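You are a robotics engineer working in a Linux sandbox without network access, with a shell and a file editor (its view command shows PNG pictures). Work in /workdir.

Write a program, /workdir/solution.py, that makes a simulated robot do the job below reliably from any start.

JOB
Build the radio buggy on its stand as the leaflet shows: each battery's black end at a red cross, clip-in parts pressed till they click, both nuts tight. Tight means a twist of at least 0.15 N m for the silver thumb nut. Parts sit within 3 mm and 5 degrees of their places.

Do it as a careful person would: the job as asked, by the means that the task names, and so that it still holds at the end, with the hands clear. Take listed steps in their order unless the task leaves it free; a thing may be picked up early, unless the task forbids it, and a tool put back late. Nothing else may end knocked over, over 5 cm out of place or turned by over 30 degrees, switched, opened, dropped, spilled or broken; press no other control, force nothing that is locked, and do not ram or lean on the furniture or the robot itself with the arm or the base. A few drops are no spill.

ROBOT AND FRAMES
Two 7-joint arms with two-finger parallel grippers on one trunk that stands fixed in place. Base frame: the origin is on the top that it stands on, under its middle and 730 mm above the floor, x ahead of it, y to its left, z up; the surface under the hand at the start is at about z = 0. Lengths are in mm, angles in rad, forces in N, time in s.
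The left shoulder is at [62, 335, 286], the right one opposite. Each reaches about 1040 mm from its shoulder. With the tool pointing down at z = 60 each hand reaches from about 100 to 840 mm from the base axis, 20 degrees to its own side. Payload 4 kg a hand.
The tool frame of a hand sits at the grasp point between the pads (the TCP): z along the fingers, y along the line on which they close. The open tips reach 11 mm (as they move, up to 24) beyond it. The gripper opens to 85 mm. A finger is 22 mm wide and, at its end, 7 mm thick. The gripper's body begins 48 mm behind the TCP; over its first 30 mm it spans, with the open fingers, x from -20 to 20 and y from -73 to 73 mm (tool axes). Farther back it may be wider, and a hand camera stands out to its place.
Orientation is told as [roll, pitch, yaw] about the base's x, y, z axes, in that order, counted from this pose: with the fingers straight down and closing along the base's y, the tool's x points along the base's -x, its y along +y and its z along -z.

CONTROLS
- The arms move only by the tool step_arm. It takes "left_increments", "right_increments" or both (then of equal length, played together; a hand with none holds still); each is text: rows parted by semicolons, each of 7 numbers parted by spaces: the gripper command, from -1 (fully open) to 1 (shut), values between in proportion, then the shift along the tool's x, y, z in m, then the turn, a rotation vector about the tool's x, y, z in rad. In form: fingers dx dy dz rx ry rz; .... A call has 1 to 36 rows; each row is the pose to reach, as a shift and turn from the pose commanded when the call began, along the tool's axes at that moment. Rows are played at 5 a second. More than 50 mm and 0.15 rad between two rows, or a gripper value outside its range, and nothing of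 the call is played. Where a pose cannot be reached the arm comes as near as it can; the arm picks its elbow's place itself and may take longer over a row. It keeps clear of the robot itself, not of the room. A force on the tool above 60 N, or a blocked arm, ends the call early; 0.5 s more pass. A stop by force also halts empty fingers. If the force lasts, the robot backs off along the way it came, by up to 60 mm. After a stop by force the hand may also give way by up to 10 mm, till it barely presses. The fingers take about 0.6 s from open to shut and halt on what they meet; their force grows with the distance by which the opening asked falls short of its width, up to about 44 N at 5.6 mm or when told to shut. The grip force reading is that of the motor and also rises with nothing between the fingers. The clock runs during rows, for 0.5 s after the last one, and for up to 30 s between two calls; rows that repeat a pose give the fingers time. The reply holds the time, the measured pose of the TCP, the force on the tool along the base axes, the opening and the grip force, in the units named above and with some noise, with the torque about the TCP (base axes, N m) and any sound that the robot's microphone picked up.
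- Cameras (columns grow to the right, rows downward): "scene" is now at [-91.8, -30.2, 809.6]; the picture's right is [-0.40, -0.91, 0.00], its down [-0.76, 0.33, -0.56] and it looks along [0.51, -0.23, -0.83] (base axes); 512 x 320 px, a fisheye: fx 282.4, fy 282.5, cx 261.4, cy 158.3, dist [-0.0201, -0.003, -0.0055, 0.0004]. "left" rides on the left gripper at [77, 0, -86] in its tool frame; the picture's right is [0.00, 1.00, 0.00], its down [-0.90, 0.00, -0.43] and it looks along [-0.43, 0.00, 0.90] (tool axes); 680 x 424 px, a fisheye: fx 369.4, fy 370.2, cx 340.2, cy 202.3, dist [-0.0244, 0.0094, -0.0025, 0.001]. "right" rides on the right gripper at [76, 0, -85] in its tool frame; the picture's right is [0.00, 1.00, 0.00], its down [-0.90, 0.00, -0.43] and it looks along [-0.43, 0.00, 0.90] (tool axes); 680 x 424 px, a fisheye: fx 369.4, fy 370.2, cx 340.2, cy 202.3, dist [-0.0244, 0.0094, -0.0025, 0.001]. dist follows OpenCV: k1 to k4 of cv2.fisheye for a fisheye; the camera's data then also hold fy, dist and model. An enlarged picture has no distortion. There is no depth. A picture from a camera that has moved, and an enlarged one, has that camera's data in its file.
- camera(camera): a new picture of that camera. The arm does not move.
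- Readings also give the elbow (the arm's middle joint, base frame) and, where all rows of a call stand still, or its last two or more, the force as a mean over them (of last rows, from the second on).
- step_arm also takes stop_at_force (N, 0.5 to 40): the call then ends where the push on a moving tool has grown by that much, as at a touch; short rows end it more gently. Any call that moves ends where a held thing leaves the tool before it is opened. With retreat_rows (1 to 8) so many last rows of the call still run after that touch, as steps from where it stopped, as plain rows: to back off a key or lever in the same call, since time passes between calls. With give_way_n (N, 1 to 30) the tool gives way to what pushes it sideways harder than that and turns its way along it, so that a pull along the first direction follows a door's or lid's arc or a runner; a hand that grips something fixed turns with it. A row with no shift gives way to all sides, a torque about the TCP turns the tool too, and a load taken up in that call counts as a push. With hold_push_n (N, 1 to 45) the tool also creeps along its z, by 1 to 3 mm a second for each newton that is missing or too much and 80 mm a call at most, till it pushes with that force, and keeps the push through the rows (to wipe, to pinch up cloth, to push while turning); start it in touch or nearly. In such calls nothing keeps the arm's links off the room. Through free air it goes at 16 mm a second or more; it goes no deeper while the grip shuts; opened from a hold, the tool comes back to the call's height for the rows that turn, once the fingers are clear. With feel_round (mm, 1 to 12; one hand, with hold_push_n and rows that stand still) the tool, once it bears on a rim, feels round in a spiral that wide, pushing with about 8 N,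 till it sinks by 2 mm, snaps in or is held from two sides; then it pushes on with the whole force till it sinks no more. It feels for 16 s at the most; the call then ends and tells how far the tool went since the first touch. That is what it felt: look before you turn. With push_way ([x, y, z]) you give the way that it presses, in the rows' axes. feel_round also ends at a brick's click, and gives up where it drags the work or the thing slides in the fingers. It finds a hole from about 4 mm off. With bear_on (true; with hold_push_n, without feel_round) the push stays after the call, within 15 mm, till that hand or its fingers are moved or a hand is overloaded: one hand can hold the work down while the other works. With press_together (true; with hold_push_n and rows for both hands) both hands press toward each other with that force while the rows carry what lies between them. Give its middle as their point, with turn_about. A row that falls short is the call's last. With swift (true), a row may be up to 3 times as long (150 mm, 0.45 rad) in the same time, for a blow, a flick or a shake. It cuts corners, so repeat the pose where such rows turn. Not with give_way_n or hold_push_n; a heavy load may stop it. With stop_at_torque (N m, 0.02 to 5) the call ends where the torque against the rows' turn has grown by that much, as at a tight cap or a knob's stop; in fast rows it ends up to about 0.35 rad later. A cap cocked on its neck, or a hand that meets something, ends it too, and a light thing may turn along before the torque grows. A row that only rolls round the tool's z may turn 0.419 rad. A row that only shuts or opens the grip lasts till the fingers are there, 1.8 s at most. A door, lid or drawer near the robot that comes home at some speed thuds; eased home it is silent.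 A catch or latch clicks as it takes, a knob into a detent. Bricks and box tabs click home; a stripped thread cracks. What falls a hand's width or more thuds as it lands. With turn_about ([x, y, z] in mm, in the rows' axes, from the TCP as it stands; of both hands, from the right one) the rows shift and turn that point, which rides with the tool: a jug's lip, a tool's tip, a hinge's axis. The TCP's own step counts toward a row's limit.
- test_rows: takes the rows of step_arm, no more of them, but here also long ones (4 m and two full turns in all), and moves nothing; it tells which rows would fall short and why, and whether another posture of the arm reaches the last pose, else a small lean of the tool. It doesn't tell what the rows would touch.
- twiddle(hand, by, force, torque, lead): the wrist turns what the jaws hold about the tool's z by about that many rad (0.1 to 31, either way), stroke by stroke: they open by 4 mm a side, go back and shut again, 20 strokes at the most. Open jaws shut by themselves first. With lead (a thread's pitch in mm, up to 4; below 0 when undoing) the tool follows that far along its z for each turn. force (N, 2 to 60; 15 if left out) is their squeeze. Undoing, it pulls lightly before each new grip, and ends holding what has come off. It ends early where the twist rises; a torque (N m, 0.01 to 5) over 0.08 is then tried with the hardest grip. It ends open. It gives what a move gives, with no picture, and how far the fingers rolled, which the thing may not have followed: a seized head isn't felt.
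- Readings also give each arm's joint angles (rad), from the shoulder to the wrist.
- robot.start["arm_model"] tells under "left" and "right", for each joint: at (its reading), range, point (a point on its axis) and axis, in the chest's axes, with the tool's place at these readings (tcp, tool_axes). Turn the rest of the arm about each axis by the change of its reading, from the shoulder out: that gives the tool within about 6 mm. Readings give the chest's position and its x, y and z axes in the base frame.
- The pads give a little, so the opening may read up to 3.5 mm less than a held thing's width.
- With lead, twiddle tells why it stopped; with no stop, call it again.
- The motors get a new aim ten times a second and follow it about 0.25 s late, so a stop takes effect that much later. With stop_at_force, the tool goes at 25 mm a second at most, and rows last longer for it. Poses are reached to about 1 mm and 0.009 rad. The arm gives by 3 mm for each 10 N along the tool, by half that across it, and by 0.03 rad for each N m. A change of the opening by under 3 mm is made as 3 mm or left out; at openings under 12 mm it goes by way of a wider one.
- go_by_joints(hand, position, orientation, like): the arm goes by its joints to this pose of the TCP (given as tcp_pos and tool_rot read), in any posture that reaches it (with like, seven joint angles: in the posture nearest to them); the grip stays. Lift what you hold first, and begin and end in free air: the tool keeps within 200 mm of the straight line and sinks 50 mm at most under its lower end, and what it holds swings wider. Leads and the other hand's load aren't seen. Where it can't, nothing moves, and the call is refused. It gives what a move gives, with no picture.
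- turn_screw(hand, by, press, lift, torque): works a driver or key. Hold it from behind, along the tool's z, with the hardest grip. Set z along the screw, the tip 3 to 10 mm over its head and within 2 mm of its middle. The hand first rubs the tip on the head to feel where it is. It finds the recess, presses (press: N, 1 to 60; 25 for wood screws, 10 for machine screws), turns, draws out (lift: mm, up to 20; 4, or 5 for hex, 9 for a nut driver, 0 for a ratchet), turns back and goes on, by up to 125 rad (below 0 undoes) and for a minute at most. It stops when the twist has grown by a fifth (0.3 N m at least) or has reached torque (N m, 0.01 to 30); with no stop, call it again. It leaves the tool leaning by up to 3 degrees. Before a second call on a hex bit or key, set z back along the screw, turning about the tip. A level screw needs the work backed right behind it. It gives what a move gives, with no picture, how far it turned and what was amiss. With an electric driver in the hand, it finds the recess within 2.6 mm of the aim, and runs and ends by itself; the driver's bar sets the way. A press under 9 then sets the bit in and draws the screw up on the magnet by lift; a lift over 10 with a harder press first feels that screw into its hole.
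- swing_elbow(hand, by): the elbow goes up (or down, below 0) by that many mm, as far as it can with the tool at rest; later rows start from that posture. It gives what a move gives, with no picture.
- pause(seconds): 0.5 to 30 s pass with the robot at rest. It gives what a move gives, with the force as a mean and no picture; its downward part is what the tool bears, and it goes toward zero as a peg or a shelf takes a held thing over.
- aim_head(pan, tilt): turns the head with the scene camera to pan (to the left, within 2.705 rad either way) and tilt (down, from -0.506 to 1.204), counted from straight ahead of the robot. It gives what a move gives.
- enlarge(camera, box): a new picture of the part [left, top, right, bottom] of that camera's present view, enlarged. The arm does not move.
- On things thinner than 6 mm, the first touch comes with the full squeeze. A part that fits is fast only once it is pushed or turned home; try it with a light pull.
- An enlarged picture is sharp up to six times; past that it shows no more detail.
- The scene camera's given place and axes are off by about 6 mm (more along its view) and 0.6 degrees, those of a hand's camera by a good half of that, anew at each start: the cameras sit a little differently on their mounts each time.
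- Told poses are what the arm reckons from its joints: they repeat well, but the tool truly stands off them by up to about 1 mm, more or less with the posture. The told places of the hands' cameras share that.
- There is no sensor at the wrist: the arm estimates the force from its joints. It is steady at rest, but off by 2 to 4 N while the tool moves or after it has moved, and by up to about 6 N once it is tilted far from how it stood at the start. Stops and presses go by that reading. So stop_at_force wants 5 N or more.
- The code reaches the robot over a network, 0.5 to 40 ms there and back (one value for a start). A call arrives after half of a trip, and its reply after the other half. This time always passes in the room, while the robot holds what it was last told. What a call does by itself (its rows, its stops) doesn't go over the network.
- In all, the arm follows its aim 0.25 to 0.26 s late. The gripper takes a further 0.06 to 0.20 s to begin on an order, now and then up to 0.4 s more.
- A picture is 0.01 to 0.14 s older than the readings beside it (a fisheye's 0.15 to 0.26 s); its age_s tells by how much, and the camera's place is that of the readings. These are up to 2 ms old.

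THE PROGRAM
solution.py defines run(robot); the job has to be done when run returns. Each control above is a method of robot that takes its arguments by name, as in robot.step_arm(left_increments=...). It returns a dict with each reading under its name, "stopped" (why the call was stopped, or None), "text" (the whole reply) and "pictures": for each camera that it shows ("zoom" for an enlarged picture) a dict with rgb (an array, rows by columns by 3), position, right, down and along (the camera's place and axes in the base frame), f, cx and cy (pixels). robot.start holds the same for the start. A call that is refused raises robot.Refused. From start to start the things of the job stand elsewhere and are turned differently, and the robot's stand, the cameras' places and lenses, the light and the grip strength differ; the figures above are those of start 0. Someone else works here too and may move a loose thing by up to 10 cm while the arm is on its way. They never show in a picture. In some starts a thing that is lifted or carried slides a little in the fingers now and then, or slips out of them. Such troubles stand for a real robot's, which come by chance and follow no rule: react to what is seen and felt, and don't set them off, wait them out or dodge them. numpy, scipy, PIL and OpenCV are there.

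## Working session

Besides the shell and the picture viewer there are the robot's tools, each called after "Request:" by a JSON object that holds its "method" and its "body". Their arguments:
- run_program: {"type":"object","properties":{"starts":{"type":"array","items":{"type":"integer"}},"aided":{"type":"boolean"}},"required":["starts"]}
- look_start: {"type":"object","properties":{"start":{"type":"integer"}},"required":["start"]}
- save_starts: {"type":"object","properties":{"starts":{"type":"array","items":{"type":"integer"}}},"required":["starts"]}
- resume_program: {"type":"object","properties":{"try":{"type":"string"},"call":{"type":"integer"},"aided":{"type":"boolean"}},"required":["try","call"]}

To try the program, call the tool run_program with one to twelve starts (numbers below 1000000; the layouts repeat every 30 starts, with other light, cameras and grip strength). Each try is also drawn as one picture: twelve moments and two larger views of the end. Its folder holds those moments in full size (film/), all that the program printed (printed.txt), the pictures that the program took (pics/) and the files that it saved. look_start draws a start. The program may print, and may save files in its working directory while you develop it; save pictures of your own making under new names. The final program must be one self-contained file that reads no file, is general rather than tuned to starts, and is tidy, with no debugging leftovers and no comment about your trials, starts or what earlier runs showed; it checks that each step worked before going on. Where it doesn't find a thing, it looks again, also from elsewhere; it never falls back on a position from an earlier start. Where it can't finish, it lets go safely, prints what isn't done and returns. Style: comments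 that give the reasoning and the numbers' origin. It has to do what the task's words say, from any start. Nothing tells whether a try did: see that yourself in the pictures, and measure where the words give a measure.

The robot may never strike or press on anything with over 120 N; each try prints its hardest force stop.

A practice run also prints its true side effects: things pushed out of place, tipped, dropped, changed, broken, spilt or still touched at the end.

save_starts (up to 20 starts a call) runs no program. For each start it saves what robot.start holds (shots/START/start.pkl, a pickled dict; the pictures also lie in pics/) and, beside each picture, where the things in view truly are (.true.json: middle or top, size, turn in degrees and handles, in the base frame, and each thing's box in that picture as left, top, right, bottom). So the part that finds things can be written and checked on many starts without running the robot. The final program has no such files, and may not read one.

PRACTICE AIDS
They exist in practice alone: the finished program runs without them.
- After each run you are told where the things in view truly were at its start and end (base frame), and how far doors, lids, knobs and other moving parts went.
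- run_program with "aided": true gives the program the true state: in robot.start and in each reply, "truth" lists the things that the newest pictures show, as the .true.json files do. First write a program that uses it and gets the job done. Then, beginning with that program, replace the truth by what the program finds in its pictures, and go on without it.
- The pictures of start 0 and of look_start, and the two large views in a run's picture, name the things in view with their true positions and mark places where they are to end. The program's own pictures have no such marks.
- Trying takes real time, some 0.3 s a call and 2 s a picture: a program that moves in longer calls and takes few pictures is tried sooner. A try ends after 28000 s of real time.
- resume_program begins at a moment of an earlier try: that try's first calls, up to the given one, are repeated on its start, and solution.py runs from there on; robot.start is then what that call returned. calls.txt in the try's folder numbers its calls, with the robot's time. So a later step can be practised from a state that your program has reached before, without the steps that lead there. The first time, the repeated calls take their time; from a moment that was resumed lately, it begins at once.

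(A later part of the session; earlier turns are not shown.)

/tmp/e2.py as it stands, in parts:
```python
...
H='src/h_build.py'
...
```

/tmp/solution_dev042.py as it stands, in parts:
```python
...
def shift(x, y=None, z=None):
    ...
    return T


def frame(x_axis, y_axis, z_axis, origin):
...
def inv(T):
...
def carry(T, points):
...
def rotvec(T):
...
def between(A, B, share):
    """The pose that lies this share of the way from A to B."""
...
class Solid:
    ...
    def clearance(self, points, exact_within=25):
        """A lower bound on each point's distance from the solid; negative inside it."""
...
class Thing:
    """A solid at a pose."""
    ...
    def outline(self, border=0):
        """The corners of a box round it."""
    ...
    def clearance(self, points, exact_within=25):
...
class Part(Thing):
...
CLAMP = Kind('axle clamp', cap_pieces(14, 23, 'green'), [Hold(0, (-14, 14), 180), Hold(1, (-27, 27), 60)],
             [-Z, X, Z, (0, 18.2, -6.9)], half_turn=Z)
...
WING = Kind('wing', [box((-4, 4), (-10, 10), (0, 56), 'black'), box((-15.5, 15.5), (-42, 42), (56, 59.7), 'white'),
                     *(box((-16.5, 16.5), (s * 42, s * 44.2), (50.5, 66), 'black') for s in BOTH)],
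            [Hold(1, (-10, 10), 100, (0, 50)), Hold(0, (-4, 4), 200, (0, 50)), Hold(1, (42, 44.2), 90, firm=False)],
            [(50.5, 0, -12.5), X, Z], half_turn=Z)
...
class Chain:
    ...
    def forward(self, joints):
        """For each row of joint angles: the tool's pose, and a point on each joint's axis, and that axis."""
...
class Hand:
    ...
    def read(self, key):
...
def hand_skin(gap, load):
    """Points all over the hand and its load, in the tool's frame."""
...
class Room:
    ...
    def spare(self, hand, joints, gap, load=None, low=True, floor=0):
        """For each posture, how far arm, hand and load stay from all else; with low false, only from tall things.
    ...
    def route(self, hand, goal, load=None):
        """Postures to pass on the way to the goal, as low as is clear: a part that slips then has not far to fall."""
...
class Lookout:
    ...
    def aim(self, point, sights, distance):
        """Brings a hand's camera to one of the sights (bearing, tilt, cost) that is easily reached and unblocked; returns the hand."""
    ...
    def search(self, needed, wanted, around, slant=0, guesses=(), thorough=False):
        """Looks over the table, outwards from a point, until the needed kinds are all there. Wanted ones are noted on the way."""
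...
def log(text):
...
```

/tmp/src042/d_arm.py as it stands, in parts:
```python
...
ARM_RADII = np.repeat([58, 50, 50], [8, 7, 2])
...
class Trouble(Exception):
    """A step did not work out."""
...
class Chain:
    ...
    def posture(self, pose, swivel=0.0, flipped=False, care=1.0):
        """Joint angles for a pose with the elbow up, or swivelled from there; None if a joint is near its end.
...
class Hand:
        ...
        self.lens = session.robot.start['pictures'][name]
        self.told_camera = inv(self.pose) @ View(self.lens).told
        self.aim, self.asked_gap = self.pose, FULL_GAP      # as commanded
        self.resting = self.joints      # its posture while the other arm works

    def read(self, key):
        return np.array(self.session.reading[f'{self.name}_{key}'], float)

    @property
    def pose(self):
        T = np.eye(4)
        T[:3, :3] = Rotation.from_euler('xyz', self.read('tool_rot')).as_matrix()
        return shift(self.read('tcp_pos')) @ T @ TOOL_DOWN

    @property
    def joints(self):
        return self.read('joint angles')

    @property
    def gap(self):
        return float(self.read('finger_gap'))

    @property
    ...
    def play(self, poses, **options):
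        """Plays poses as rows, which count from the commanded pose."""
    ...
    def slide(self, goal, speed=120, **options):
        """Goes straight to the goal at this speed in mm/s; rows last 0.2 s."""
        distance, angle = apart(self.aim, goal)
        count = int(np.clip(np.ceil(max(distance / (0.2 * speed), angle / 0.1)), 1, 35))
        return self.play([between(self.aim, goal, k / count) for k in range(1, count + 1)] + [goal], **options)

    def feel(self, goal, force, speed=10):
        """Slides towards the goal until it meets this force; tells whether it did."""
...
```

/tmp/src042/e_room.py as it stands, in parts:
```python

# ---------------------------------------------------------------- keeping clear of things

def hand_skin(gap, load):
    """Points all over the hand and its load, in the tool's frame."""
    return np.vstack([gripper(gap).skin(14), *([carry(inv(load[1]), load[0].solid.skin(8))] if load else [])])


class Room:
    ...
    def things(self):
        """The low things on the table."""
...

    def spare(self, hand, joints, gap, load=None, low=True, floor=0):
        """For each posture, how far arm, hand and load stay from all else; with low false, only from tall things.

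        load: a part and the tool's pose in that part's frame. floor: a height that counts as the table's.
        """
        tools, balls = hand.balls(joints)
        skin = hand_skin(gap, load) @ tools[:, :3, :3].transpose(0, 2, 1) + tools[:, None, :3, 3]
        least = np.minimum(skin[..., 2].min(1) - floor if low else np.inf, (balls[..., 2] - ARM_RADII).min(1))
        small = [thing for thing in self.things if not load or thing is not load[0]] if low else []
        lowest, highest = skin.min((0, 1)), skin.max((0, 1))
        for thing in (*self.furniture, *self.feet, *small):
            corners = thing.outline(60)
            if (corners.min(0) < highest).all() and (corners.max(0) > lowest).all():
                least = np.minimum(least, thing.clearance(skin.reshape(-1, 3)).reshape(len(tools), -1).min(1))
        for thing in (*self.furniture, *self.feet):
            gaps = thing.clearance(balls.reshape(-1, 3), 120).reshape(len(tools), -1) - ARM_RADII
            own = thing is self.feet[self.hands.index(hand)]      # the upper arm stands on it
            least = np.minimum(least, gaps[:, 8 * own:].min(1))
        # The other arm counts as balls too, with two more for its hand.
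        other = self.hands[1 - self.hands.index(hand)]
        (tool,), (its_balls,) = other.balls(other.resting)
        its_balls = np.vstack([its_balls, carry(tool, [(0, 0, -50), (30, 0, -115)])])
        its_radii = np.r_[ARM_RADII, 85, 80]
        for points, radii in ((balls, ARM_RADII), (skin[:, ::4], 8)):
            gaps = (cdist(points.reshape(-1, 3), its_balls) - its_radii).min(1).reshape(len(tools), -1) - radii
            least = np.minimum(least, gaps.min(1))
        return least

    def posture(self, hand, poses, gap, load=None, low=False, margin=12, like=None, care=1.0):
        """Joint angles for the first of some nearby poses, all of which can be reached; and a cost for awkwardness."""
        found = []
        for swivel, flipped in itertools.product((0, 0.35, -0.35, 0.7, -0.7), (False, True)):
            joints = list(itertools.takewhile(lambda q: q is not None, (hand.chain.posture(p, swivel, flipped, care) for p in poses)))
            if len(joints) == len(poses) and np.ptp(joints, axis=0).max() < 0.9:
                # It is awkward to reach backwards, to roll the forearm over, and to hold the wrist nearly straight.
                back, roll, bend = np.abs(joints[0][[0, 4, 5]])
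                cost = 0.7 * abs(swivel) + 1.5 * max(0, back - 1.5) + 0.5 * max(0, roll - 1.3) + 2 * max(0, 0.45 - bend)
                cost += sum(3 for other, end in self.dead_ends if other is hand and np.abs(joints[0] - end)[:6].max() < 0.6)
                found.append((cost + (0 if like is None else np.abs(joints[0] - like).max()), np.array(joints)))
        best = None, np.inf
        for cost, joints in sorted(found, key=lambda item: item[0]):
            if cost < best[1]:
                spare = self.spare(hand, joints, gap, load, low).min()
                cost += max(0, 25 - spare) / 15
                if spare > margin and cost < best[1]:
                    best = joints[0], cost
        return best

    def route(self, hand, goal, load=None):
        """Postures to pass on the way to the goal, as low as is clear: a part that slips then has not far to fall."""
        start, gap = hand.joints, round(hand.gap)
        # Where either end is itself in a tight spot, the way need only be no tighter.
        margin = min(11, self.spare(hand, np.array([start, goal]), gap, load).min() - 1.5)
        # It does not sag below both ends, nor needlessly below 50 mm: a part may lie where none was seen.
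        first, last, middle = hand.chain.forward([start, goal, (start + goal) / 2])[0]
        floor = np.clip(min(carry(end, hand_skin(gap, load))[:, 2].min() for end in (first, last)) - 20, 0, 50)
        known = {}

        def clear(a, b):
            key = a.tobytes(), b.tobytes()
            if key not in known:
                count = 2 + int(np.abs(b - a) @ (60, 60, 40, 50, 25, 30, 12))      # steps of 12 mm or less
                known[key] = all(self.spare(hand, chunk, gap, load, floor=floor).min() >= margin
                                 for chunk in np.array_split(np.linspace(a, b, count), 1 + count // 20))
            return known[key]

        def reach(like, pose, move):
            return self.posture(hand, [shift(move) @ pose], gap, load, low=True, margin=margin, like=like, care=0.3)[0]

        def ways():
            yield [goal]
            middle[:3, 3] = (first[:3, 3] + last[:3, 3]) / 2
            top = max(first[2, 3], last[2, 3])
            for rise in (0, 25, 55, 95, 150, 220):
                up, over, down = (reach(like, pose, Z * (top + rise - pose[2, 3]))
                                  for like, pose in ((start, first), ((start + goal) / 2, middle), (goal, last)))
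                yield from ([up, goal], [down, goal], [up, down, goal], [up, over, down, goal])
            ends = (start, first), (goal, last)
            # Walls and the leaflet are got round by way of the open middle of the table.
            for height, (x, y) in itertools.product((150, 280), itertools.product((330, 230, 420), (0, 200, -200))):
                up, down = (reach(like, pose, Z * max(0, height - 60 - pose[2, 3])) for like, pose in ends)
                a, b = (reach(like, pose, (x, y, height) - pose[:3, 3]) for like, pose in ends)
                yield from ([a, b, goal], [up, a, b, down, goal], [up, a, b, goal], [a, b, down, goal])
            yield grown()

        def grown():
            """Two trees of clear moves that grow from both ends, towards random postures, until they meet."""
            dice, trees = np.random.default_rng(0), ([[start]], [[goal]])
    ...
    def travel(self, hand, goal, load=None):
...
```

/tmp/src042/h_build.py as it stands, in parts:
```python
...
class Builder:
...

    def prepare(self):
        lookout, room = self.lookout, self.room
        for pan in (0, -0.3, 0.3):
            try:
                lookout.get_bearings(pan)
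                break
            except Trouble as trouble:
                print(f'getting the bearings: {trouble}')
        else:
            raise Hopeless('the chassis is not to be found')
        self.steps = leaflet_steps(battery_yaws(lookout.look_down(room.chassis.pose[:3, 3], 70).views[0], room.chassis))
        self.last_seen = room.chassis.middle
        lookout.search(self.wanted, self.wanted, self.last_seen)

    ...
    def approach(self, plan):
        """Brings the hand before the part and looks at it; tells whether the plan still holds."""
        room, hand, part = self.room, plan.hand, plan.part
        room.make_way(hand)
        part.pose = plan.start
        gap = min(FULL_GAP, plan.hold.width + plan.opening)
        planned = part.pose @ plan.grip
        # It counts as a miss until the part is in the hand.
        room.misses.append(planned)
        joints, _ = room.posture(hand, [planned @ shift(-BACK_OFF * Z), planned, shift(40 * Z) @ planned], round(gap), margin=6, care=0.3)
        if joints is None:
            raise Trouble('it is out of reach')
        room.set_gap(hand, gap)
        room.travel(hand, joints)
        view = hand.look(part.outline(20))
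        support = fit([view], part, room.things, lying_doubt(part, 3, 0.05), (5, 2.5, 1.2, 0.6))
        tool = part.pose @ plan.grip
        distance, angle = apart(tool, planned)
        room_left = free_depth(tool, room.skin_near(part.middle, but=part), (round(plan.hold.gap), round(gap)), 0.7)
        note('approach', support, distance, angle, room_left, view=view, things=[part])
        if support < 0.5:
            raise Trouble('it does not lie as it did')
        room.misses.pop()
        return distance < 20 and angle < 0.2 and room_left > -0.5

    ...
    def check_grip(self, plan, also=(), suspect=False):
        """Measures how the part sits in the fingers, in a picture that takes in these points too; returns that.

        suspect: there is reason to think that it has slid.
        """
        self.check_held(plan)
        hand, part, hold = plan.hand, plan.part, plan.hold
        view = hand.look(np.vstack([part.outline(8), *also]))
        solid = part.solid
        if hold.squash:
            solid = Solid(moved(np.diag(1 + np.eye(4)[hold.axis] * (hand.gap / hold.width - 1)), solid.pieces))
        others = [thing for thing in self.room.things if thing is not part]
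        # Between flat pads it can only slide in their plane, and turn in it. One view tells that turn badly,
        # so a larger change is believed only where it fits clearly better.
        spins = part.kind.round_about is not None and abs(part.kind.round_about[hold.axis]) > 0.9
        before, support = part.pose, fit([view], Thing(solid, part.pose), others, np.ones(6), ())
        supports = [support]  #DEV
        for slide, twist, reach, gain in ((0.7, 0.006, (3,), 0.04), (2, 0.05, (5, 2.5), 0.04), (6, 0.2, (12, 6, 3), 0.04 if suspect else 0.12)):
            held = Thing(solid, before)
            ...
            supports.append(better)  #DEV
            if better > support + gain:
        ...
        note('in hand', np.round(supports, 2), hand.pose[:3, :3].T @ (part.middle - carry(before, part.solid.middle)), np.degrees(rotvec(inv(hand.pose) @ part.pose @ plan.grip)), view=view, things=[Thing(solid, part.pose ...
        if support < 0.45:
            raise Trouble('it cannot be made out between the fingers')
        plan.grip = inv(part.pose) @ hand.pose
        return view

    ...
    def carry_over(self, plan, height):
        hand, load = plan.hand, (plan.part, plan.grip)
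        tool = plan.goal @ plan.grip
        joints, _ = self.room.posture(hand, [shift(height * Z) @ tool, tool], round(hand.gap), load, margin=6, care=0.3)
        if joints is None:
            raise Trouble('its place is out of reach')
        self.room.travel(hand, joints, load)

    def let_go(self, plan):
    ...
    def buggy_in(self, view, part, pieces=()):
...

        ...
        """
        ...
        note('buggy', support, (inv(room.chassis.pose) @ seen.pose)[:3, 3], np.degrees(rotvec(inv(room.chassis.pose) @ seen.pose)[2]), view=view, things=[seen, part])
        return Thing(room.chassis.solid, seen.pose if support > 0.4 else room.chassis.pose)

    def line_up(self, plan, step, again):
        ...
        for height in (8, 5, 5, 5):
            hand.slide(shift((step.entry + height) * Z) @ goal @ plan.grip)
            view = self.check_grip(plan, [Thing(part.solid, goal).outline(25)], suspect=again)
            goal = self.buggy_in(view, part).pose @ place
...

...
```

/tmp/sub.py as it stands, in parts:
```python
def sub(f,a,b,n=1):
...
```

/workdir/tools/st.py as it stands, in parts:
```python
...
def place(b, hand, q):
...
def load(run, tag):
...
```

```bash
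cd /workdir; cat > /tmp/a.py <<'E'
exec(open('/workdir/tools/st.py').read())
import sys
def notefile(run,c): return pickle.load(open(sorted(glob.glob('/workdir/runs/%s/n%04d_*.pkl'%(run,c)))[-1],'rb'))
b=load('043_start77',14); h=b.hands[0]; room=b.room
d=notefile('043_start77',845)
print([ (s if isinstance(s,str) else 'solid', T[:3,3].round()) for s,T in d['room']])
tool=d['cover'][0][1]; print('tool',tool.round(2))
wing=Part(WING,d['things'][0][1]); grip=inv(wing.pose)@tool
q0=np.array([1.72,0.68,0.02,1.71,0.27,0.92,-2.34]); q1=np.array([1.43,0.51,-0.07,2.16,0.47,0.39,-2.19])
from scipy.optimize import least_squares
def ik(T,q): return least_squares(lambda x: np.r_[(h.chain.forward(x)[0][0]-T)[:3,3], 300*rotvec(h.chain.forward(x)[0][0]@inv(T)), 3*(x-q)], q).x
q0=ik(tool,q0); print(q0, q1-q0)
room.parts=[wing]
for s in np.linspace(0,1.7,18):
    q=q0+s*(q1-q0); T=h.chain.forward(q)[0][0]
    print(round(s,1),T[:3,3].round(),T[:3,2].round(2), room.spare(h,q[None],2,(wing,grip)).round(1), room.chassis.clearance(carry(T,hand_skin(2,(wing,grip)))).min().round(1))
print()
b=load('043_start41',4); h=b.hands[0]; room=b.room
d=notefile('043_start41',355); tool=d['cover'][0][1]; p=Part(CLAMP,d['things'][0][1]); grip=inv(p.pose)@tool
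room.parts=[x for x in room.parts if x.kind is not CLAMP]+[p]
qs=np.array([[-0.21,0.84,0,1.74,-0.27,1.49,-0.18],[0.5,0.69,-0.04,1.68,-0.26,1.25,0.91],[0.95,0.76,-0.02,1.35,-0.13,1.12,2.24],[0.96,0.79,-0.03,1.38,-0.13,1.06,2.24]])
for a,c in zip(qs[1:],qs[2:]):
  for s in np.linspace(0,1,11):
    q=a+s*(c-a); T=h.chain.forward(q)[0][0]
    print(round(s,1),T[:3,3].round(),T[:3,2].round(2), room.spare(h,q[None],28,(p,grip)).round(1), room.chassis.clearance(carry(T,hand_skin(28,(p,grip)))).min().round(1), carry(T@inv(grip),p.solid.corners)[:,2].min().round())
E
OMP_NUM_THREADS=1 python3 /tmp/a.py
```

```text
[('solid', array([ 210., -150.,   32.])), ('BATTERY_RACK', array([339., 100.,  -0.])), ('AERIAL_RACK', array([ 349., -445.,    0.])), ('WING.solid', array([ 27., -80.,  44.]))]
tool [[   0.86    0.45    0.23   80.7 ]
 [   0.43   -0.9     0.11 -101.4 ]
 [   0.26    0.     -0.97   71.9 ]
 [   0.      0.      0.      1.  ]]
[ 1.7   0.69  0.03  1.76  0.28  0.86 -2.33] [-0.27 -0.18 -0.1   0.4   0.19 -0.47  0.14]
0.0 [  81. -101.   72.] [ 0.23  0.11 -0.97] [-11.1] 26.6
0.1 [ 90. -98.  71.] [ 0.23  0.09 -0.97] [-4.9] 26.7
0.2 [ 98. -94.  70.] [ 0.22  0.07 -0.97] [4.7] 26.2
0.3 [105. -89.  69.] [ 0.22  0.05 -0.98] [10.7] 24.0
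0.4 [112. -84.  69.] [ 0.21  0.02 -0.98] [3.8] 17.4
0.5 [118. -79.  68.] [ 0.2   0.   -0.98] [7.3] 11.6
0.6 [123. -74.  68.] [ 0.19 -0.02 -0.98] [6.6] 6.6
0.7 [127. -68.  68.] [ 0.18 -0.04 -0.98] [2.5] 2.5
0.8 [131. -62.  68.] [ 0.17 -0.06 -0.98] [-0.8] -0.8
0.9 [133. -56.  69.] [ 0.16 -0.09 -0.98] [-3.2] -3.2
1.0 [135. -49.  69.] [ 0.15 -0.11 -0.98] [-2.6] -2.6
1.1 [136. -42.  70.] [ 0.13 -0.13 -0.98] [2.9] 2.9
1.2 [136. -35.  71.] [ 0.12 -0.15 -0.98] [6.1] 6.1
1.3 [136. -28.  72.] [ 0.11 -0.17 -0.98] [10.] 10.5
1.4 [134. -21.  73.] [ 0.09 -0.2  -0.98] [10.1] 15.7
1.5 [132. -13.  75.] [ 0.07 -0.22 -0.97] [9.5] 21.8
1.6 [129.  -5.  77.] [ 0.06 -0.24 -0.97] [8.2] 25.3
1.7 [125.   3.  79.] [ 0.04 -0.26 -0.97] [6.5] 25.3

0.0 [322.  82. 120.] [-0.51 -0.01 -0.86] [12.] 12.0 73.0
0.1 [328.  65. 117.] [-0.48  0.01 -0.88] [12.] 12.0 73.0
0.2 [334.  46. 116.] [-0.44  0.02 -0.9 ] [12.4] 12.4 73.0
0.3 [338.  27. 115.] [-0.41  0.03 -0.91] [7.3] 7.3 74.0
0.4 [341.   6. 114.] [-0.37  0.03 -0.93] [4.5] 4.5 76.0
0.5 [343. -15. 114.] [-0.33  0.04 -0.94] [10.3] 10.3 76.0
0.6 [344. -37. 115.] [-0.29  0.04 -0.95] [21.2] 21.2 77.0
0.7 [343. -60. 116.] [-0.26  0.03 -0.97] [17.8] 17.8 79.0
0.8 [341. -83. 118.] [-0.22  0.02 -0.97] [4.1] 4.1 81.0
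0.9 [ 337. -107.  121.] [-0.19  0.01 -0.98] [11.4] 11.4 85.0
1.0 [ 331. -131.  124.] [-0.15 -0.01 -0.99] [12.1] 12.1 88.0
0.0 [ 331. -131.  124.] [-0.15 -0.01 -0.99] [12.1] 12.1 88.0
0.1 [ 331. -131.  122.] [-0.16 -0.01 -0.99] [11.] 11.0 86.0
0.2 [ 330. -132.  119.] [-0.16 -0.01 -0.99] [10.] 10.0 83.0
0.3 [ 329. -132.  117.] [-0.16 -0.01 -0.99] [9.8] 9.8 81.0
0.4 [ 328. -133.  114.] [-0.16 -0.01 -0.99] [10.3] 10.3 78.0
0.5 [ 327. -133.  112.] [-0.16 -0.01 -0.99] [9.2] 9.2 76.0
0.6 [ 326. -133.  109.] [-0.16 -0.01 -0.99] [7.5] 7.5 73.0
0.7 [ 325. -134.  107.] [-0.16 -0.01 -0.99] [5.1] 5.1 71.0
0.8 [ 324. -134.  104.] [-0.16 -0.01 -0.99] [3.] 3.0 69.0
0.9 [ 323. -135.  102.] [-0.16 -0.01 -0.99] [1.8] 1.8 66.0
1.0 [ 323. -135.  100.] [-0.16 -0.01 -0.99] [1.8] 1.8 64.0
```

```bash
cd /workdir; cat > /tmp/a.py <<'E'
import re,glob,collections,numpy as np
B=collections.defaultdict(list);A=collections.defaultdict(list);H=collections.defaultdict(list)
for f in sorted(glob.glob('/workdir/runs/04[0-3]*/log.txt')+glob.glob('/workdir/runs/03[7-9]*/log.txt')):
    if '043_start41' in f: continue
    kind=None;last=''
    for l in open(f):
        m=re.search(r'  plan (.*?) (left|right)',l)
        if m: kind=m.group(1)
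        m=re.search(r'^ *(\d+) .*  buggy ([\d.]+)',l)
        if m: B[kind].append((float(m.group(2)),f[14:25],m.group(1)))
        m=re.search(r'^ *(\d+) .*  approach ([\d.]+)',l)
        if m: A[kind].append((float(m.group(2)),f[14:25],m.group(1)))
        m=re.search(r'^ *(\d+) .*  in hand \[([^]]*)\]',l)
        if m: H[kind].append((max(map(float,m.group(2).split())),f[14:25],m.group(1)))
for n,D in (('buggy',B),('approach',A),('in hand',H)):
    print(n)
    for k,v in D.items(): v.sort(); print('  ',k,len(v),'median',v[len(v)//2][0],[ (a,b[1:3]+b[9:],c) if i<2 else a for i,(a,b,c) in enumerate(v[:7])])
E
python3 /tmp/a.py; cat tools/t_all.py
```

```text
buggy
   motor 55 median 0.84 [(0.73, '403/', '273'), (0.74, '3738', '118'), 0.74, 0.75, 0.75, 0.75, 0.75]
   rear axle 42 median 0.76 [(0.65, '4112', '141'), (0.67, '4377', '213'), 0.7, 0.71, 0.72, 0.72, 0.72]
   gearbox cover 43 median 0.77 [(0.68, '3738', '207'), (0.7, '3747', '216'), 0.7, 0.72, 0.72, 0.72, 0.73]
   front axle 38 median 0.77 [(0.67, '419/', '224'), (0.68, '403/', '379'), 0.68, 0.69, 0.7, 0.7, 0.7]
   axle clamp 39 median 0.76 [(0.68, '3738', '255'), (0.69, '4112', '275'), 0.71, 0.71, 0.71, 0.71, 0.73]
   battery 160 median 0.88 [(0.71, '3747', '383'), (0.76, '3747', '326'), 0.78, 0.8, 0.8, 0.8, 0.8]
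   bumper 43 median 0.75 [(0.65, '4264', '424'), (0.66, '3713', '396'), 0.66, 0.67, 0.67, 0.68, 0.68]
   receiver 36 median 0.86 [(0.7, '3713', '421'), (0.73, '4264', '450'), 0.74, 0.75, 0.76, 0.76, 0.76]
   body 41 median 0.78 [(0.66, '4030', '671'), (0.66, '4036', '557'), 0.66, 0.67, 0.68, 0.69, 0.7]
   thumb nut 224 median 0.81 [(0.64, '405/', '701'), (0.67, '405/', '730'), 0.69, 0.69, 0.7, 0.7, 0.7]
   aerial 48 median 0.77 [(0.54, '4036', '788'), (0.59, '4112', '606'), 0.66, 0.66, 0.67, 0.68, 0.68]
   wing 50 median 0.71 [(0.51, '419/', '608'), (0.56, '4036', '826'), 0.6, 0.6, 0.61, 0.61, 0.61]
approach
   motor 49 median 0.96 [(0.01, '4332', '102'), (0.03, '3747', '128'), 0.88, 0.88, 0.9, 0.91, 0.91]
   rear axle 22 median 0.78 [(0.71, '4030', '116'), (0.76, '3747', '172'), 0.76, 0.76, 0.76, 0.76, 0.77]
   gearbox cover 41 median 0.91 [(0.77, '3748', '181'), (0.79, '4114', '169'), 0.8, 0.81, 0.82, 0.82, 0.83]
   front axle 20 median 0.8 [(0.77, '4030', '212'), (0.77, '419/', '214'), 0.78, 0.78, 0.78, 0.79, 0.79]
   axle clamp 20 median 0.89 [(0.85, '3738', '238'), (0.86, '3713', '274'), 0.86, 0.87, 0.87, 0.87, 0.87]
   battery 90 median 0.96 [(0.67, '3747', '399'), (0.69, '3747', '490'), 0.76, 0.78, 0.79, 0.79, 0.85]
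   bumper 26 median 0.97 [(0.84, '3748', '365'), (0.87, '405/', '507'), 0.92, 0.92, 0.94, 0.94, 0.95]
   receiver 28 median 1.0 [(0.82, '4030', '593'), (0.85, '4030', '575'), 0.91, 0.96, 0.98, 0.98, 0.98]
   body 23 median 0.95 [(0.86, '403/', '656'), (0.89, '4114', '385'), 0.9, 0.9, 0.91, 0.91, 0.91]
   thumb nut 42 median 0.81 [(0.54, '4036', '663'), (0.74, '419/', '431'), 0.75, 0.76, 0.77, 0.78, 0.78]
   aerial 20 median 0.89 [(0.8, '3713', '585'), (0.81, '4030', '830'), 0.85, 0.85, 0.85, 0.85, 0.86]
   wing 29 median 0.8 [(0.72, '419/', '597'), (0.74, '4219', '616'), 0.74, 0.75, 0.76, 0.76, 0.76]
in hand
   motor 91 median 0.96 [(0.85, '3738', '154'), (0.86, '4112', '93'), 0.86, 0.88, 0.88, 0.89, 0.89]
   rear axle 44 median 0.78 [(0.73, '4030', '127'), (0.74, '3747', '177'), 0.74, 0.74, 0.75, 0.75, 0.75]
   gearbox cover 82 median 0.93 [(0.73, '4264', '183'), (0.74, '4264', '185'), 0.74, 0.75, 0.77, 0.77, 0.78]
   front axle 39 median 0.79 [(0.69, '4030', '223'), (0.69, '419/', '224'), 0.74, 0.75, 0.75, 0.76, 0.76]
   axle clamp 41 median 0.9 [(0.82, '3747', '281'), (0.85, '4264', '270'), 0.86, 0.87, 0.87, 0.87, 0.87]
   battery 122 median 0.94 [(0.78, '3713', '310'), (0.78, '3713', '368'), 0.78, 0.8, 0.81, 0.82, 0.82]
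   bumper 53 median 0.95 [(0.44, '405/', '541'), (0.72, '405/', '512'), 0.73, 0.74, 0.82, 0.82, 0.83]
   receiver 50 median 0.97 [(0.91, '403/', '573'), (0.92, '403/', '549'), 0.92, 0.93, 0.93, 0.94, 0.94]
   body 45 median 0.92 [(0.76, '4030', '671'), (0.85, '4030', '665'), 0.85, 0.88, 0.88, 0.88, 0.89]
   thumb nut 82 median 0.93 [(0.73, '4112', '549'), (0.81, '4036', '696'), 0.81, 0.81, 0.84, 0.84, 0.85]
   aerial 49 median 0.9 [(0.79, '4030', '841'), (0.84, '3713', '597'), 0.84, 0.84, 0.84, 0.85, 0.85]
   wing 65 median 0.89 [(0.69, '4030', '872'), (0.69, '4114', '549'), 0.7, 0.72, 0.72, 0.73, 0.74]
"""t_all.py layouts...: plan every step with the truth, with routes"""
exec(open('/workdir/tools/offline.py').read())
def note(*a,**k): pass
def put(room,hand,q):
    T = hand.chain.forward(q)[0][0]; r = hand.session.reading
    r[hand.name + '_joint angles'] = list(q); r[hand.name + '_tcp_pos'] = list(T[:3, 3])
    r[hand.name + '_tool_rot'] = list(Rotation.from_matrix((T @ TOOL_DOWN)[:3, :3]).as_euler('xyz')); hand.aim = T
def lean(T): return np.degrees(np.arccos(np.clip(-T[2,2],-1,1)))
def routes(room,plan,h):
    hand=plan.hand; gap=round(min(85,plan.hold.width+plan.opening)); tool=plan.start@plan.grip
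    for o in room.hands: put(room,o,o.resting)
    hand.session.reading[hand.name+'_finger_gap']=gap
    j,_=room.posture(hand,[tool@shift(-55*Z),tool,shift(40*Z)@tool],gap,margin=6,care=0.3)
    n=len(room.route(hand,j))
    j,_=room.posture(hand,[shift(40*Z)@tool],gap,margin=0,care=0.1,like=j); put(room,hand,j)
    hand.session.reading[hand.name+'_finger_gap']=plan.hold.gap
    load=(plan.part,plan.grip); tool=plan.goal@plan.grip
    j,_=room.posture(hand,[shift(h*Z)@tool,tool],round(plan.hold.gap),load,margin=6,care=0.3)
    if j is None: return n,'NO GOAL'
    return n,len(room.route(hand,j,load))
def go(n):
    room,H=setup(n); c=room.chassis.pose[:3,3]; room.table=np.array([c[0]-385,-900]),np.array([c[0]+425,c[1]+583])
    print('== layout',n,c,len(room.parts),flush=True)
    for step in leaflet_steps([0,np.pi,0]):
        ps=[p for p in room.parts if p.kind is step.kind]
        if ps:
            part=ps[0]
            for other in room.parts:
                if other is not part and Thing(part.solid, room.chassis.pose@step.place).clearance(carry(other.pose, other.solid.skin(4)),40).min()<30:
                    t=time.process_time(); st=next(s for s in leaflet_steps([0,0,0]) if s.kind is other.kind)
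                    plan=plan_stopover(Site(room,other,other.pose),Site(room,other,st.goal(room.chassis)))
                    print('  CLEAR',other.kind.name,other.middle[:2].round(),'for',step.kind.name,plan and (plan.cost,plan.goal[:2,3]),'%.0fs'%(time.process_time()-t))
                    if plan: other.pose=plan.goal
            for k in range(4):
                t=time.process_time()
                plan,direct=plan_next(room,part,step.goal(room.chassis))
                t=time.process_time()-t; t2=time.process_time()
                if plan is None: print('  NONE',step.kind.name,part.middle.round(),'%.0fs'%t,flush=True); break
                try: r=routes(room,plan,step.entry+22-step.let_go if direct else 25)
                except Trouble as e: r=str(e).upper()
                t2=time.process_time()-t2
                if not direct or k or plan.cost>3.5 or t>15 or t2>15 or 'NO' in str(r) or ALL:
                    print('  %-13s %s %-5s %s cost %.1f ax %d lean %2.0f %2.0f route %s  %.0fs %.0fs'%(step.kind.name,part.middle[:2].round(),plan.hand.name,'direct' if direct else 'STOP  ',plan.cost,plan.hold.axis,lean(plan.start@plan.grip),lean(plan.goal@plan.grip),r,t,t2),flush=True)
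                if direct: break
                part.pose=plan.goal
            room.parts.remove(part)
        room.chassis=Thing(Solid(room.chassis.solid.pieces+moved(step.place,step.kind.solid.pieces)),room.chassis.pose)
ALL='all' in sys.argv
if __name__=='__main__':
    for n in sys.argv[1:]:
        if n!='all': go(int(n))
```

```bash
cd /workdir; cat /tmp/sub.py; cat > /tmp/e.py <<'E'
exec(open('/tmp/sub.py').read())
f='src/e_room.py'
s=open(f).read()
a=s.index('    def spare(self, hand'); b=s.index('    def posture(self, hand, poses')
s=s[:a]+'''    def clearances(self, hand, joints, gap, load=None, low=True, floor=0):
        """How far the hand with its load, and how far the arm, stay from all else: two arrays of postures by things.

        load: a part and the tool's pose in that part's frame. low: whether the table and what lies on it count.
        floor: a height that counts as the table's.
        """
        tools, balls = hand.balls(joints)
        skin = hand_skin(gap, load) @ tools[:, :3, :3].transpose(0, 2, 1) + tools[:, None, :3, 3]
        of_hand, of_arm = [skin[..., 2].min(1) - floor] if low else [], [(balls[..., 2] - ARM_RADII).min(1)]
        small = [thing for thing in self.things if not load or thing is not load[0]] if low else []
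        lowest, highest = skin.min((0, 1)), skin.max((0, 1))
        for thing in (*self.furniture, *self.feet, *small):
            corners = thing.outline(60)
            if (corners.min(0) < highest).all() and (corners.max(0) > lowest).all():
                of_hand.append(thing.clearance(skin.reshape(-1, 3)).reshape(len(tools), -1).min(1))
            else:
                of_hand.append(np.full(len(tools), 60))
        for thing in (*self.furniture, *self.feet):
            gaps = thing.clearance(balls.reshape(-1, 3), 120).reshape(len(tools), -1) - ARM_RADII
            own = thing is self.feet[self.hands.index(hand)]      # the upper arm stands on it
            of_arm.append(gaps[:, 8 * own:].min(1))
        # The other arm counts as balls too, with two more for its hand.
        other = self.hands[1 - self.hands.index(hand)]
        (tool,), (its_balls,) = other.balls(other.resting)
        its_balls = np.vstack([its_balls, carry(tool, [(0, 0, -50), (30, 0, -115)])])
        its_radii = np.r_[ARM_RADII, 85, 80]
        for points, radii, found in ((skin[:, ::4], 8, of_hand), (balls, ARM_RADII, of_arm)):
            gaps = (cdist(points.reshape(-1, 3), its_balls) - its_radii).min(1).reshape(len(tools), -1) - radii
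            found.append(gaps.min(1))
        return np.column_stack(of_hand), np.column_stack(of_arm)

    def spare(self, hand, joints, gap, load=None, low=True):
        """For each posture, the least of its clearances."""
        return np.hstack(self.clearances(hand, joints, gap, load, low)).min(1)

'''+s[b:]
a=s.index('        # Where either end is itself in a tight spot'); b=s.index('        def ways():')
s=s[:a]+'''        first, last, middle = hand.chain.forward([start, goal, (start + goal) / 2])[0]
        # It does not sag below both ends, nor needlessly below 50 mm: a part may lie where none was seen.
        floor = np.clip(min(carry(end, hand_skin(gap, load))[:, 2].min() for end in (first, last)) - 20, 0, 50)
        hand_ends, arm_ends = (ends - 1.5 for ends in self.clearances(hand, [start, goal], gap, load, floor=floor))
        known = {}

        def safe(joints):
            """An end of the way may be nearer to a thing than the margin. The hand may stay so only straight above that end."""
            of_hand, of_arm = self.clearances(hand, joints, gap, load, floor=floor)
            moves = (hand.chain.forward(joints)[0][:, None] - (first, last))[:, :, :2]
            away = np.linalg.norm(moves * (30, 30, 30, 1), axis=(2, 3))
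            needed = (hand_ends + 0.3 * (away[..., None] - 8).clip(0)).min(1)
            return (of_hand >= needed.clip(max=MARGIN)).all() and (of_arm >= arm_ends.min(0).clip(max=MARGIN)).all()

        def clear(a, b):
            key = a.tobytes(), b.tobytes()
            if key not in known:
                count = 2 + int(np.abs(b - a) @ (60, 60, 40, 50, 25, 30, 12))      # steps of 12 mm or less
                known[key] = all(map(safe, np.array_split(np.linspace(a, b, count), 1 + count // 20)))
            return known[key]

        def reach(like, pose, move):
            margin = min(MARGIN, hand_ends.min(), arm_ends.min())
            return self.posture(hand, [shift(move) @ pose], gap, load, low=True, margin=margin, like=like, care=0.3)[0]

'''+s[b:]
s=s.replace('''keeping clear of things

''','''keeping clear of things

MARGIN = 11         # kept on the way from place to place; the arm's model is good to about 6 mm


''')
open(f,'w').write(s)

f='src/d_arm.py'
sub(f,'''        return self.play([between(self.aim, goal, k / count) for k in range(1, count + 1)] + [goal], **options)
''','''        reply = self.play([between(self.aim, goal, k / count) for k in range(1, count + 1)] + [goal], **options)
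        if 'passed its limit' in (reply['stopped'] or ''):
            raise Trouble('the hand has run into something')
        return reply
''')
f='src/h_build.py'
sub(f,'''        hand, load = plan.hand, (plan.part, plan.grip)
        tool = plan.goal @ plan.grip
        joints, _ = self.room.posture(hand, [shift(height * Z) @ tool, tool], round(hand.gap), load, margin=6, care=0.3)
        if joints is None:
            raise Trouble('its place is out of reach')
        self.room.travel(hand, joints, load)
''','''        """Takes the part to this height over its goal, or higher if the hand is among things there."""
        room, hand, load = self.room, plan.hand, (plan.part, plan.grip)
        tool, gap = plan.goal @ plan.grip, round(hand.gap)
        found = [room.posture(hand, [shift((height + rise) * Z) @ tool, tool], gap, load, margin=6, care=0.3)[0]
                 for rise in (0, 12, 24)]
        found = [joints for joints in found if joints is not None]
        if not found:
            raise Trouble('its place is out of reach')
        room.travel(hand, max(found, key=lambda joints: min(MARGIN, room.spare(hand, [joints], gap, load)[0])), load)
''')
sub(f,'''            hand.slide(shift((step.entry + height) * Z) @ goal @ plan.grip)
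            view =''','''            tool = shift((step.entry + height) * Z) @ goal @ plan.grip
            # It goes down by feel, as the part may have slid on its way here.
            if tool[2, 3] > hand.aim[2, 3] - 5:
                hand.slide(tool)
            elif hand.feel(tool, 10, speed=25):
                raise Trouble('it has met something over its place')
            view =''')
sub(f,'''        return Thing(room.chassis.solid, seen.pose if support > 0.4 else room.chassis.pose)
''','''        if support < 0.4:
            raise Trouble('the buggy does not look as it should')
        return Thing(room.chassis.solid, seen.pose)
''')
sub(f,'''        if support < 0.5:
            raise Trouble('it does not lie as it did')''','''        if support < self.least_support:
            raise Trouble('it does not lie as it did')''')
sub(f,'''        if support < 0.45:
            raise Trouble('it cannot be made out between''','''        if support < self.least_support:
            raise Trouble('it cannot be made out between''')
sub(f,'''    def prepare(self):
''','''    @property
    def least_support(self):
        """A true fit at close range has 0.7 or more. A poorer one calls for another grip, but may be all that the light allows."""
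        return max(0.45, 0.62 - 0.04 * len(self.room.misses))

    def prepare(self):
''')
E
python3 /tmp/e.py; grep -n "spare(" src/*.py tools/*.py | cut -c1-170; sed -n 1,25p tools/offline.py | cut -c1-200
```

```text
def sub(f,a,b,n=1):
    f='/workdir/'+f if not f.startswith('/') else f
    s=open(f).read(); assert s.count(a)>=1,(f,a); open(f,'w').write(s.replace(a,b) if n==0 else s.replace(a,b,n))
def cut(f,a,b,new):
    f='/workdir/'+f
    s=open(f).read(); i=s.index(a); j=s.index(b,i) if b else len(s); open(f,'w').write(s[:i]+new+s[j:])
src/e_room.py:97:    def spare(self, hand, joints, gap, load=None, low=True):
src/e_room.py:115:                spare = self.spare(hand, joints, gap, load, low).min()
src/e_room.py:214:            if self.spare(hand, joints, FULL_GAP).min() > 25:
src/h_build.py:304:        room.travel(hand, max(found, key=lambda joints: min(MARGIN, room.spare(hand, [joints], gap, load)[0])), load)
src/h_build.py:334:                if room.spare(hand, hand.joints[None], round(hand.gap), (part, plan.grip))[0] < 8:
import sys, json, glob, pickle, time
exec(''.join(open(f).read() for f in sorted(glob.glob('/workdir/src/[a-y]_*.py')))+open('/workdir/tools/truth.py').read())
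np.set_printoptions(suppress=True, precision=2, linewidth=200)
class Fake:
    def __init__(s,n): s.start=pickle.load(open('/workdir/shots/%d/start.pkl'%n,'rb'))
def setup(n):
    S=Session(Fake(n)); H=[Hand(S,'left'),Hand(S,'right')]; room=Room(H)
    T=[]
    for f in glob.glob('/workdir/shots/%d/pics/*.true.json'%n):
        J=json.load(open(f)); T+=J if isinstance(J,list) else J['things']
    truth_room(room,T)
    for h in H: h.resting=room.parking(h)
    return room,H
```

```bash
cd /workdir; ls shots; python3 - <<'E'
exec(open('/tmp/sub.py').read())
sub('tools/t_all.py','''    j,_=room.posture(hand,[shift(h*Z)@tool,tool],round(plan.hold.gap),load,margin=6,care=0.3)
    if j is None: return n,'NO GOAL'
    return n,len(room.route(hand,j,load))''','''    gap=round(plan.hold.gap)
    js=[j for r in (0,12,24) for j in [room.posture(hand,[shift((h+r)*Z)@tool,tool],gap,load,margin=6,care=0.3)[0]] if j is not None]
    if not js: return n,'NO GOAL'
    sp=[round(float(room.spare(hand,[j],gap,load)[0])) for j in js]
    j=max(js,key=lambda j:min(MARGIN,room.spare(hand,[j],gap,load)[0]))
    m=len(room.route(hand,j,load))
    return (n,m) if sp[0]>=11 and max(n,m)<5 else (n,m,'NOTE',sp)''')
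E
cat > /tmp/a.py <<'E'
exec(open('/workdir/tools/st.py').read())
def notefile(run,c): return pickle.load(open(sorted(glob.glob('/workdir/runs/%s/n%04d_*.pkl'%(run,c)))[-1],'rb'))
def ik(h,T,q): return least_squares(lambda x: np.r_[(h.chain.forward(x)[0][0]-T)[:3,3], 300*rotvec(h.chain.forward(x)[0][0]@inv(T)), 3*(x-q)], q).x
def show(b,h,q0,goal,gap,load):
    room=b.room; place(b,h,q0); b.session.reading[h.name+'_finger_gap']=gap
    t=time.process_time(); way=room.route(h,goal,load); print(len(way),'%.1fs'%(time.process_time()-t))
    for a,c in zip([q0,*way],way):
        qs=np.linspace(a,c,12); T=h.chain.forward(qs)[0]
        print(T[-1,:3,3].round(), room.spare(h,qs,gap,load).round(0))
b=load('043_start77',14); h=b.hands[0]; room=b.room
d=notefile('043_start77',845); tool=d['cover'][0][1]; wing=Part(WING,d['things'][0][1]); grip=inv(wing.pose)@tool
q0=ik(h,tool,np.array([1.72,0.68,0.02,1.71,0.27,0.92,-2.34])); room.parts=[wing]
show(b,h,q0,np.array([1.35,0.49,0.03,2.32,0.57,0.46,-2.31]),2,(wing,grip))
b=load('043_start41',4); h=b.hands[0]; room=b.room
d=notefile('043_start41',355); tool=d['cover'][0][1]; p=Part(CLAMP,d['things'][0][1]); grip=inv(p.pose)@tool
room.parts=[x for x in room.parts if x.kind is not CLAMP]+[p]
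show(b,h,ik(h,tool,np.array([-0.21,0.9,0,1.7,-0.27,1.49,-0.18])),np.array([0.96,0.79,-0.03,1.38,-0.13,1.06,2.24]),28,(p,grip))
E
OMP_NUM_THREADS=1 python3 /tmp/a.py
export OMP_NUM_THREADS=1; (python3 tools/t_all.py 0 1 2 3 4 5 6 7 8 9 > /tmp/ta1.txt 2>&1 &) ; (python3 tools/t_all.py 10 11 12 13 14 15 16 17 18 19 > /tmp/ta2.txt 2>&1 &) ; sleep 420; cat /tmp/ta1.txt /tmp/ta2.txt | cut -c1-150
```

```text
0
1
10
11
12
13
14
15
16
17
18
19
2
3
4
5
6
7
8
9
3 0.4s
[  80. -101.  127.] [-11. -11. -11. -10. -10. -10. -10. -10. -11. -11. -11. -11.]
[201.  76. 127.] [-11.   0.   9.   5.  19.  25.  25.  25.  25.  26.  25.  28.]
[203.  76.  61.] [28. 26. 26. 25. 25. 25. 25. 25. 25. 26. 25. 25.]
3 0.4s
[315. 299. 155.] [39. 45. 51. 57. 59. 59. 59. 59. 59. 59. 59. 60.]
[ 322. -136.  155.] [60. 60. 60. 54. 26. 26. 25. 23. 26. 25. 28. 39.]
[ 323. -135.  100.] [39. 34. 29. 26. 22. 19. 16. 13. 13.  8.  4.  2.]
== layout 0 [ 310. -150.   32.] 15
  motor         [392. 183.] left  STOP   cost 5.6 ax 1 lean  0  0 route (1, 2)  12s 0s
  motor         [160. -90.] right direct cost 3.5 ax 1 lean 60 30 route (1, 1)  3s 0s
  rear axle     [190.  74.] right direct cost 1.5 ax 0 lean  0  0 route (1, 1, 'NOTE', [10, 16, 25])  5s 0s
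  gearbox cover [401. 287.] left  direct cost 0.7 ax 0 lean  0  0 route (1, 1, 'NOTE', [9, 15, 23])  3s 0s
  CLEAR receiver [ 221. -185.] for front axle (np.float64(2.03958692960036), array([160., -90.])) 15s
  CLEAR bumper [ 382. -263.] for front axle (np.float64(2.2799775525947457), array([160.,  55.])) 6s
  front axle    [224. 175.] right direct cost 1.6 ax 0 lean  0  0 route (1, 3, 'NOTE', [9, 16, 25])  8s 1s
  axle clamp    [540. 205.] left  direct cost 0.8 ax 0 lean  0  0 route (1, 4, 'NOTE', [4, 6, 11])  4s 0s
  battery       [368.  13.] left  direct cost 0.0 ax 1 lean  0  0 route (1, 2, 'NOTE', [8, 9, 15])  3s 0s
  bumper        [160.  50.] right direct cost 0.2 ax 1 lean  0  0 route (1, 3, 'NOTE', [6, 13, 24])  4s 0s
  receiver      [160. -90.] left  direct cost 0.1 ax 1 lean  0  0 route (1, 1, 'NOTE', [5, 7, 8])  4s 0s
== layout 1 [310.   0.  32.] 15
  motor         [236. 431.] left  STOP   cost 5.4 ax 2 lean 15 15 route (1, 3)  11s 0s
  motor         [160.   0.] right direct cost 3.1 ax 1 lean 45 45 route (1, 4, 'NOTE', [10, 12, 16])  3s 0s
  rear axle     [198.  87.] left  direct cost 1.5 ax 0 lean  0  0 route (1, 3, 'NOTE', [10, 17, 24])  6s 0s
  gearbox cover [504. 425.] left  direct cost 0.8 ax 0 lean  0  0 route (1, 2, 'NOTE', [9, 15, 23])  3s 0s
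  front axle    [281. 329.] right direct cost 1.6 ax 0 lean  0  0 route (1, 3, 'NOTE', [9, 16, 25])  10s 1s
  axle clamp    [366. 420.] left  direct cost 0.7 ax 0 lean  0  0 route (1, 2, 'NOTE', [4, 6, 11])  3s 0s
  battery       [539. 218.] left  direct cost 1.1 ax 1 lean  0  0 route (1, 4)  21s 1s
  battery       [451. 178.] left  direct cost 0.1 ax 1 lean  0  0 route (1, 2, 'NOTE', [7, 9, 14])  3s 0s
  bumper        [ 310. -374.] left  direct cost 0.5 ax 1 lean 15 15 route (1, 1, 'NOTE', [6, 14, 25])  4s 0s
  receiver      [ 237. -345.] left  direct cost 0.0 ax 1 lean  0  0 route (1, 2, 'NOTE', [5, 7, 8])  4s 1s
  wing          [ 525. -399.] left  direct cost 5.2 ax 1 lean 60 15 route (2, 3)  17s 1s
== layout 2 [ 310. -150.   32.] 15
  motor         [  97. -107.] left  STOP   cost 5.5 ax 2 lean  0  0 route (1, 3)  14s 0s
  motor         [ 440. -150.] right direct cost 3.2 ax 1 lean 60 30 route (1, 4)  3s 0s
  rear axle     [235.  72.] right direct cost 1.5 ax 0 lean  0  0 route (1, 1, 'NOTE', [10, 16, 25])  5s 0s
  front axle    [279. 155.] right direct cost 1.6 ax 0 lean  0  0 route (1, 3, 'NOTE', [9, 16, 25])  10s 1s
  axle clamp    [525. 252.] left  direct cost 0.8 ax 0 lean  0  0 route (1, 4, 'NOTE', [5, 6, 11])  4s 0s
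  battery       [417.  49.] left  direct cost 0.1 ax 1 lean  0  0 route (1, 2, 'NOTE', [7, 9, 14])  3s 0s
  bumper        [ 251. -339.] left  direct cost 0.4 ax 1 lean  0  0 route (1, 1, 'NOTE', [6, 14, 25])  3s 0s
  receiver      [421. -74.] left  direct cost 0.1 ax 1 lean  0  0 route (1, 2, 'NOTE', [6, 7, 8])  3s 0s
== layout 3 [310.  50.  32.] 15
  motor         [287. 290.] left  direct cost 3.1 ax 1 lean 45 45 route (1, 2, 'NOTE', [10, 11, 15])  3s 0s
  rear axle     [175. 179.] right direct cost 1.5 ax 0 lean  0  0 route (1, 2, 'NOTE', [10, 16, 25])  5s 0s
  gearbox cover [130. 425.] left  direct cost 1.4 ax 0 lean 30 30 route (1, 2, 'NOTE', [9, 14, 23])  5s 0s
  CLEAR thumb nut [385. -81.] for front axle (np.float64(2.1303647928058975), array([160., 130.])) 21s
  front axle    [287. 374.] left  direct cost 1.6 ax 0 lean  0  0 route (1, 3, 'NOTE', [9, 16, 25])  7s 1s
  axle clamp    [345. 448.] left  direct cost 0.7 ax 0 lean  0  0 route (1, 2, 'NOTE', [5, 6, 11])  3s 0s
== layout 10 [ 310. -150.   32.] 15
  motor         [ 74. 225.] right STOP   cost 5.5 ax 2 lean 15 15 route (1, 3)  15s 0s
  motor         [540. -70.] left  direct cost 3.2 ax 1 lean 60 30 route (1, 4, 'NOTE', [10, 11, 15])  3s 0s
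  CLEAR gearbox cover [413. -63.] for rear axle (np.float64(2.0465114947109764), array([520., -90.])) 16s
  rear axle     [140.   9.] left  direct cost 1.5 ax 0 lean  0  0 route (1, 2, 'NOTE', [10, 16, 24])  5s 0s
  gearbox cover [520. -90.] left  direct cost 0.7 ax 0 lean  0  0 route (1, 2, 'NOTE', [9, 15, 23])  3s 0s
  CLEAR thumb nut [ 231. -270.] for front axle (np.float64(2.046599185890268), array([480., -90.])) 25s
  front axle    [186. 164.] right direct cost 1.6 ax 0 lean  0  0 route (1, 3, 'NOTE', [9, 16, 25])  8s 1s
  axle clamp    [316. 320.] right direct cost 0.7 ax 0 lean  0  0 route (1, 2, 'NOTE', [4, 5, 9])  4s 1s
  battery       [381.  22.] left  direct cost 0.0 ax 1 lean  0  0 route (1, 2, 'NOTE', [7, 9, 14])  3s 0s
  bumper        [ 378. -310.] right direct cost 0.4 ax 1 lean  0  0 route (1, 1, 'NOTE', [6, 13, 24])  3s 0s
  receiver      [ 478. -225.] right direct cost 0.0 ax 1 lean  0  0 route (1, 2, 'NOTE', [7, 8, 10])  4s 0s
  wing          [ 379. -546.] right STOP   cost 3.6 ax 1 lean  0  1 route (1, 1)  16s 0s
  wing          [ 520. -110.] right direct cost 1.6 ax 1 lean 31 45 route (1, 3)  0s 1s
== layout 11 [310. -50.  32.] 15
  motor         [146. 259.] right STOP   cost 5.8 ax 2 lean 15 15 route (1, 2)  11s 0s
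  motor         [160. -10.] right direct cost 3.5 ax 1 lean 60 30 route (5, 2, 'NOTE', [11, 13, 16])  3s 1s
  rear axle     [207. 131.] right direct cost 1.5 ax 0 lean  0  0 route (1, 1, 'NOTE', [10, 16, 25])  6s 0s
  gearbox cover [459. 332.] left  direct cost 0.6 ax 0 lean  0  0 route (1, 1, 'NOTE', [9, 15, 23])  3s 0s
  CLEAR wing [ 208. -149.] for front axle (np.float64(5.105416106146182), array([129.06, -18.29])) 10s
  front axle    [295. 261.] right direct cost 1.5 ax 0 lean  0  0 route (1, 3, 'NOTE', [9, 16, 25])  8s 1s
  axle clamp    [181. 334.] right direct cost 1.8 ax 0 lean  0  0 route (1, 2, 'NOTE', [4, 5, 9])  7s 0s
  CLEAR bumper [396. -41.] for battery (np.float64(2.3588100880110106), array([ 160., -145.])) 9s
  battery       [382.  94.] right direct cost 0.8 ax 1 lean  0  0 route (1, 2, 'NOTE', [7, 8, 14])  11s 0s
  battery       [324. 170.] left  direct cost 0.1 ax 1 lean  0  0 route (1, 2, 'NOTE', [8, 9, 15])  3s 1s
  bumper        [ 160. -150.] left  direct cost 0.4 ax 1 lean  0  0 route (1, 2, 'NOTE', [6, 14, 25])  4s 0s
  receiver      [ 362. -329.] right direct cost 0.1 ax 1 lean  0  0 route (1, 2, 'NOTE', [7, 7, 10])  4s 1s
  thumb nut     [ 630. -344.] right direct cost 1.4 ax 1 lean 30 30 route (1, 2)  21s 1s
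== layout 12 [ 310. -150.   32.] 15
  motor         [383. 294.] left  STOP   cost 6.2 ax 1 lean  0  0 route (1, 3)  8s 1s
  motor         [ 160. -150.] left  direct cost 4.1 ax 1 lean 60 30 route (3, 3, 'NOTE', [10, 11, 15])  8s 1s
  rear axle     [174. -38.] left  direct cost 1.5 ax 0 lean  0  0 route (1, 2, 'NOTE', [10, 16, 24])  6s 0s
  CLEAR receiver [ 410. -266.] for front axle (np.float64(2.072983613484163), array([160., -90.])) 13s
  front axle    [265. 144.] right direct cost 1.6 ax 0 lean  0  0 route (1, 3, 'NOTE', [9, 17, 25])  8s 1s
  axle clamp    [354.  52.] right direct cost 0.8 ax 0 lean  0  0 route (1, 3, 'NOTE', [4, 5, 9])  3s 0s
  battery       [533. 121.] right direct cost 1.0 ax 1 lean  0  0 route (3, 2)  15s 0s
  battery       [434.  33.] right direct cost 0.0 ax 1 lean  0  0 route (1, 2, 'NOTE', [6, 7, 13])  3s 1s
  bumper        [ 433. -123.] left  direct cost 0.3 ax 1 lean  0  0 route (1, 3, 'NOTE', [6, 14, 25])  3s 0s
  receiver      [160. -90.] left  direct cost 0.0 ax 1 lean  0  0 route (1, 2, 'NOTE', [6, 7, 9])  3s 0s
== layout 13 [ 310. -150.   32.] 15
  motor         [402. 298.] left  STOP   cost 5.3 ax 1 lean  0  0 route (1, 4)  9s 0s
  motor         [ 440. -150.] right direct cost 3.2 ax 1 lean 60 30 route (1, 4)  3s 0s
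```

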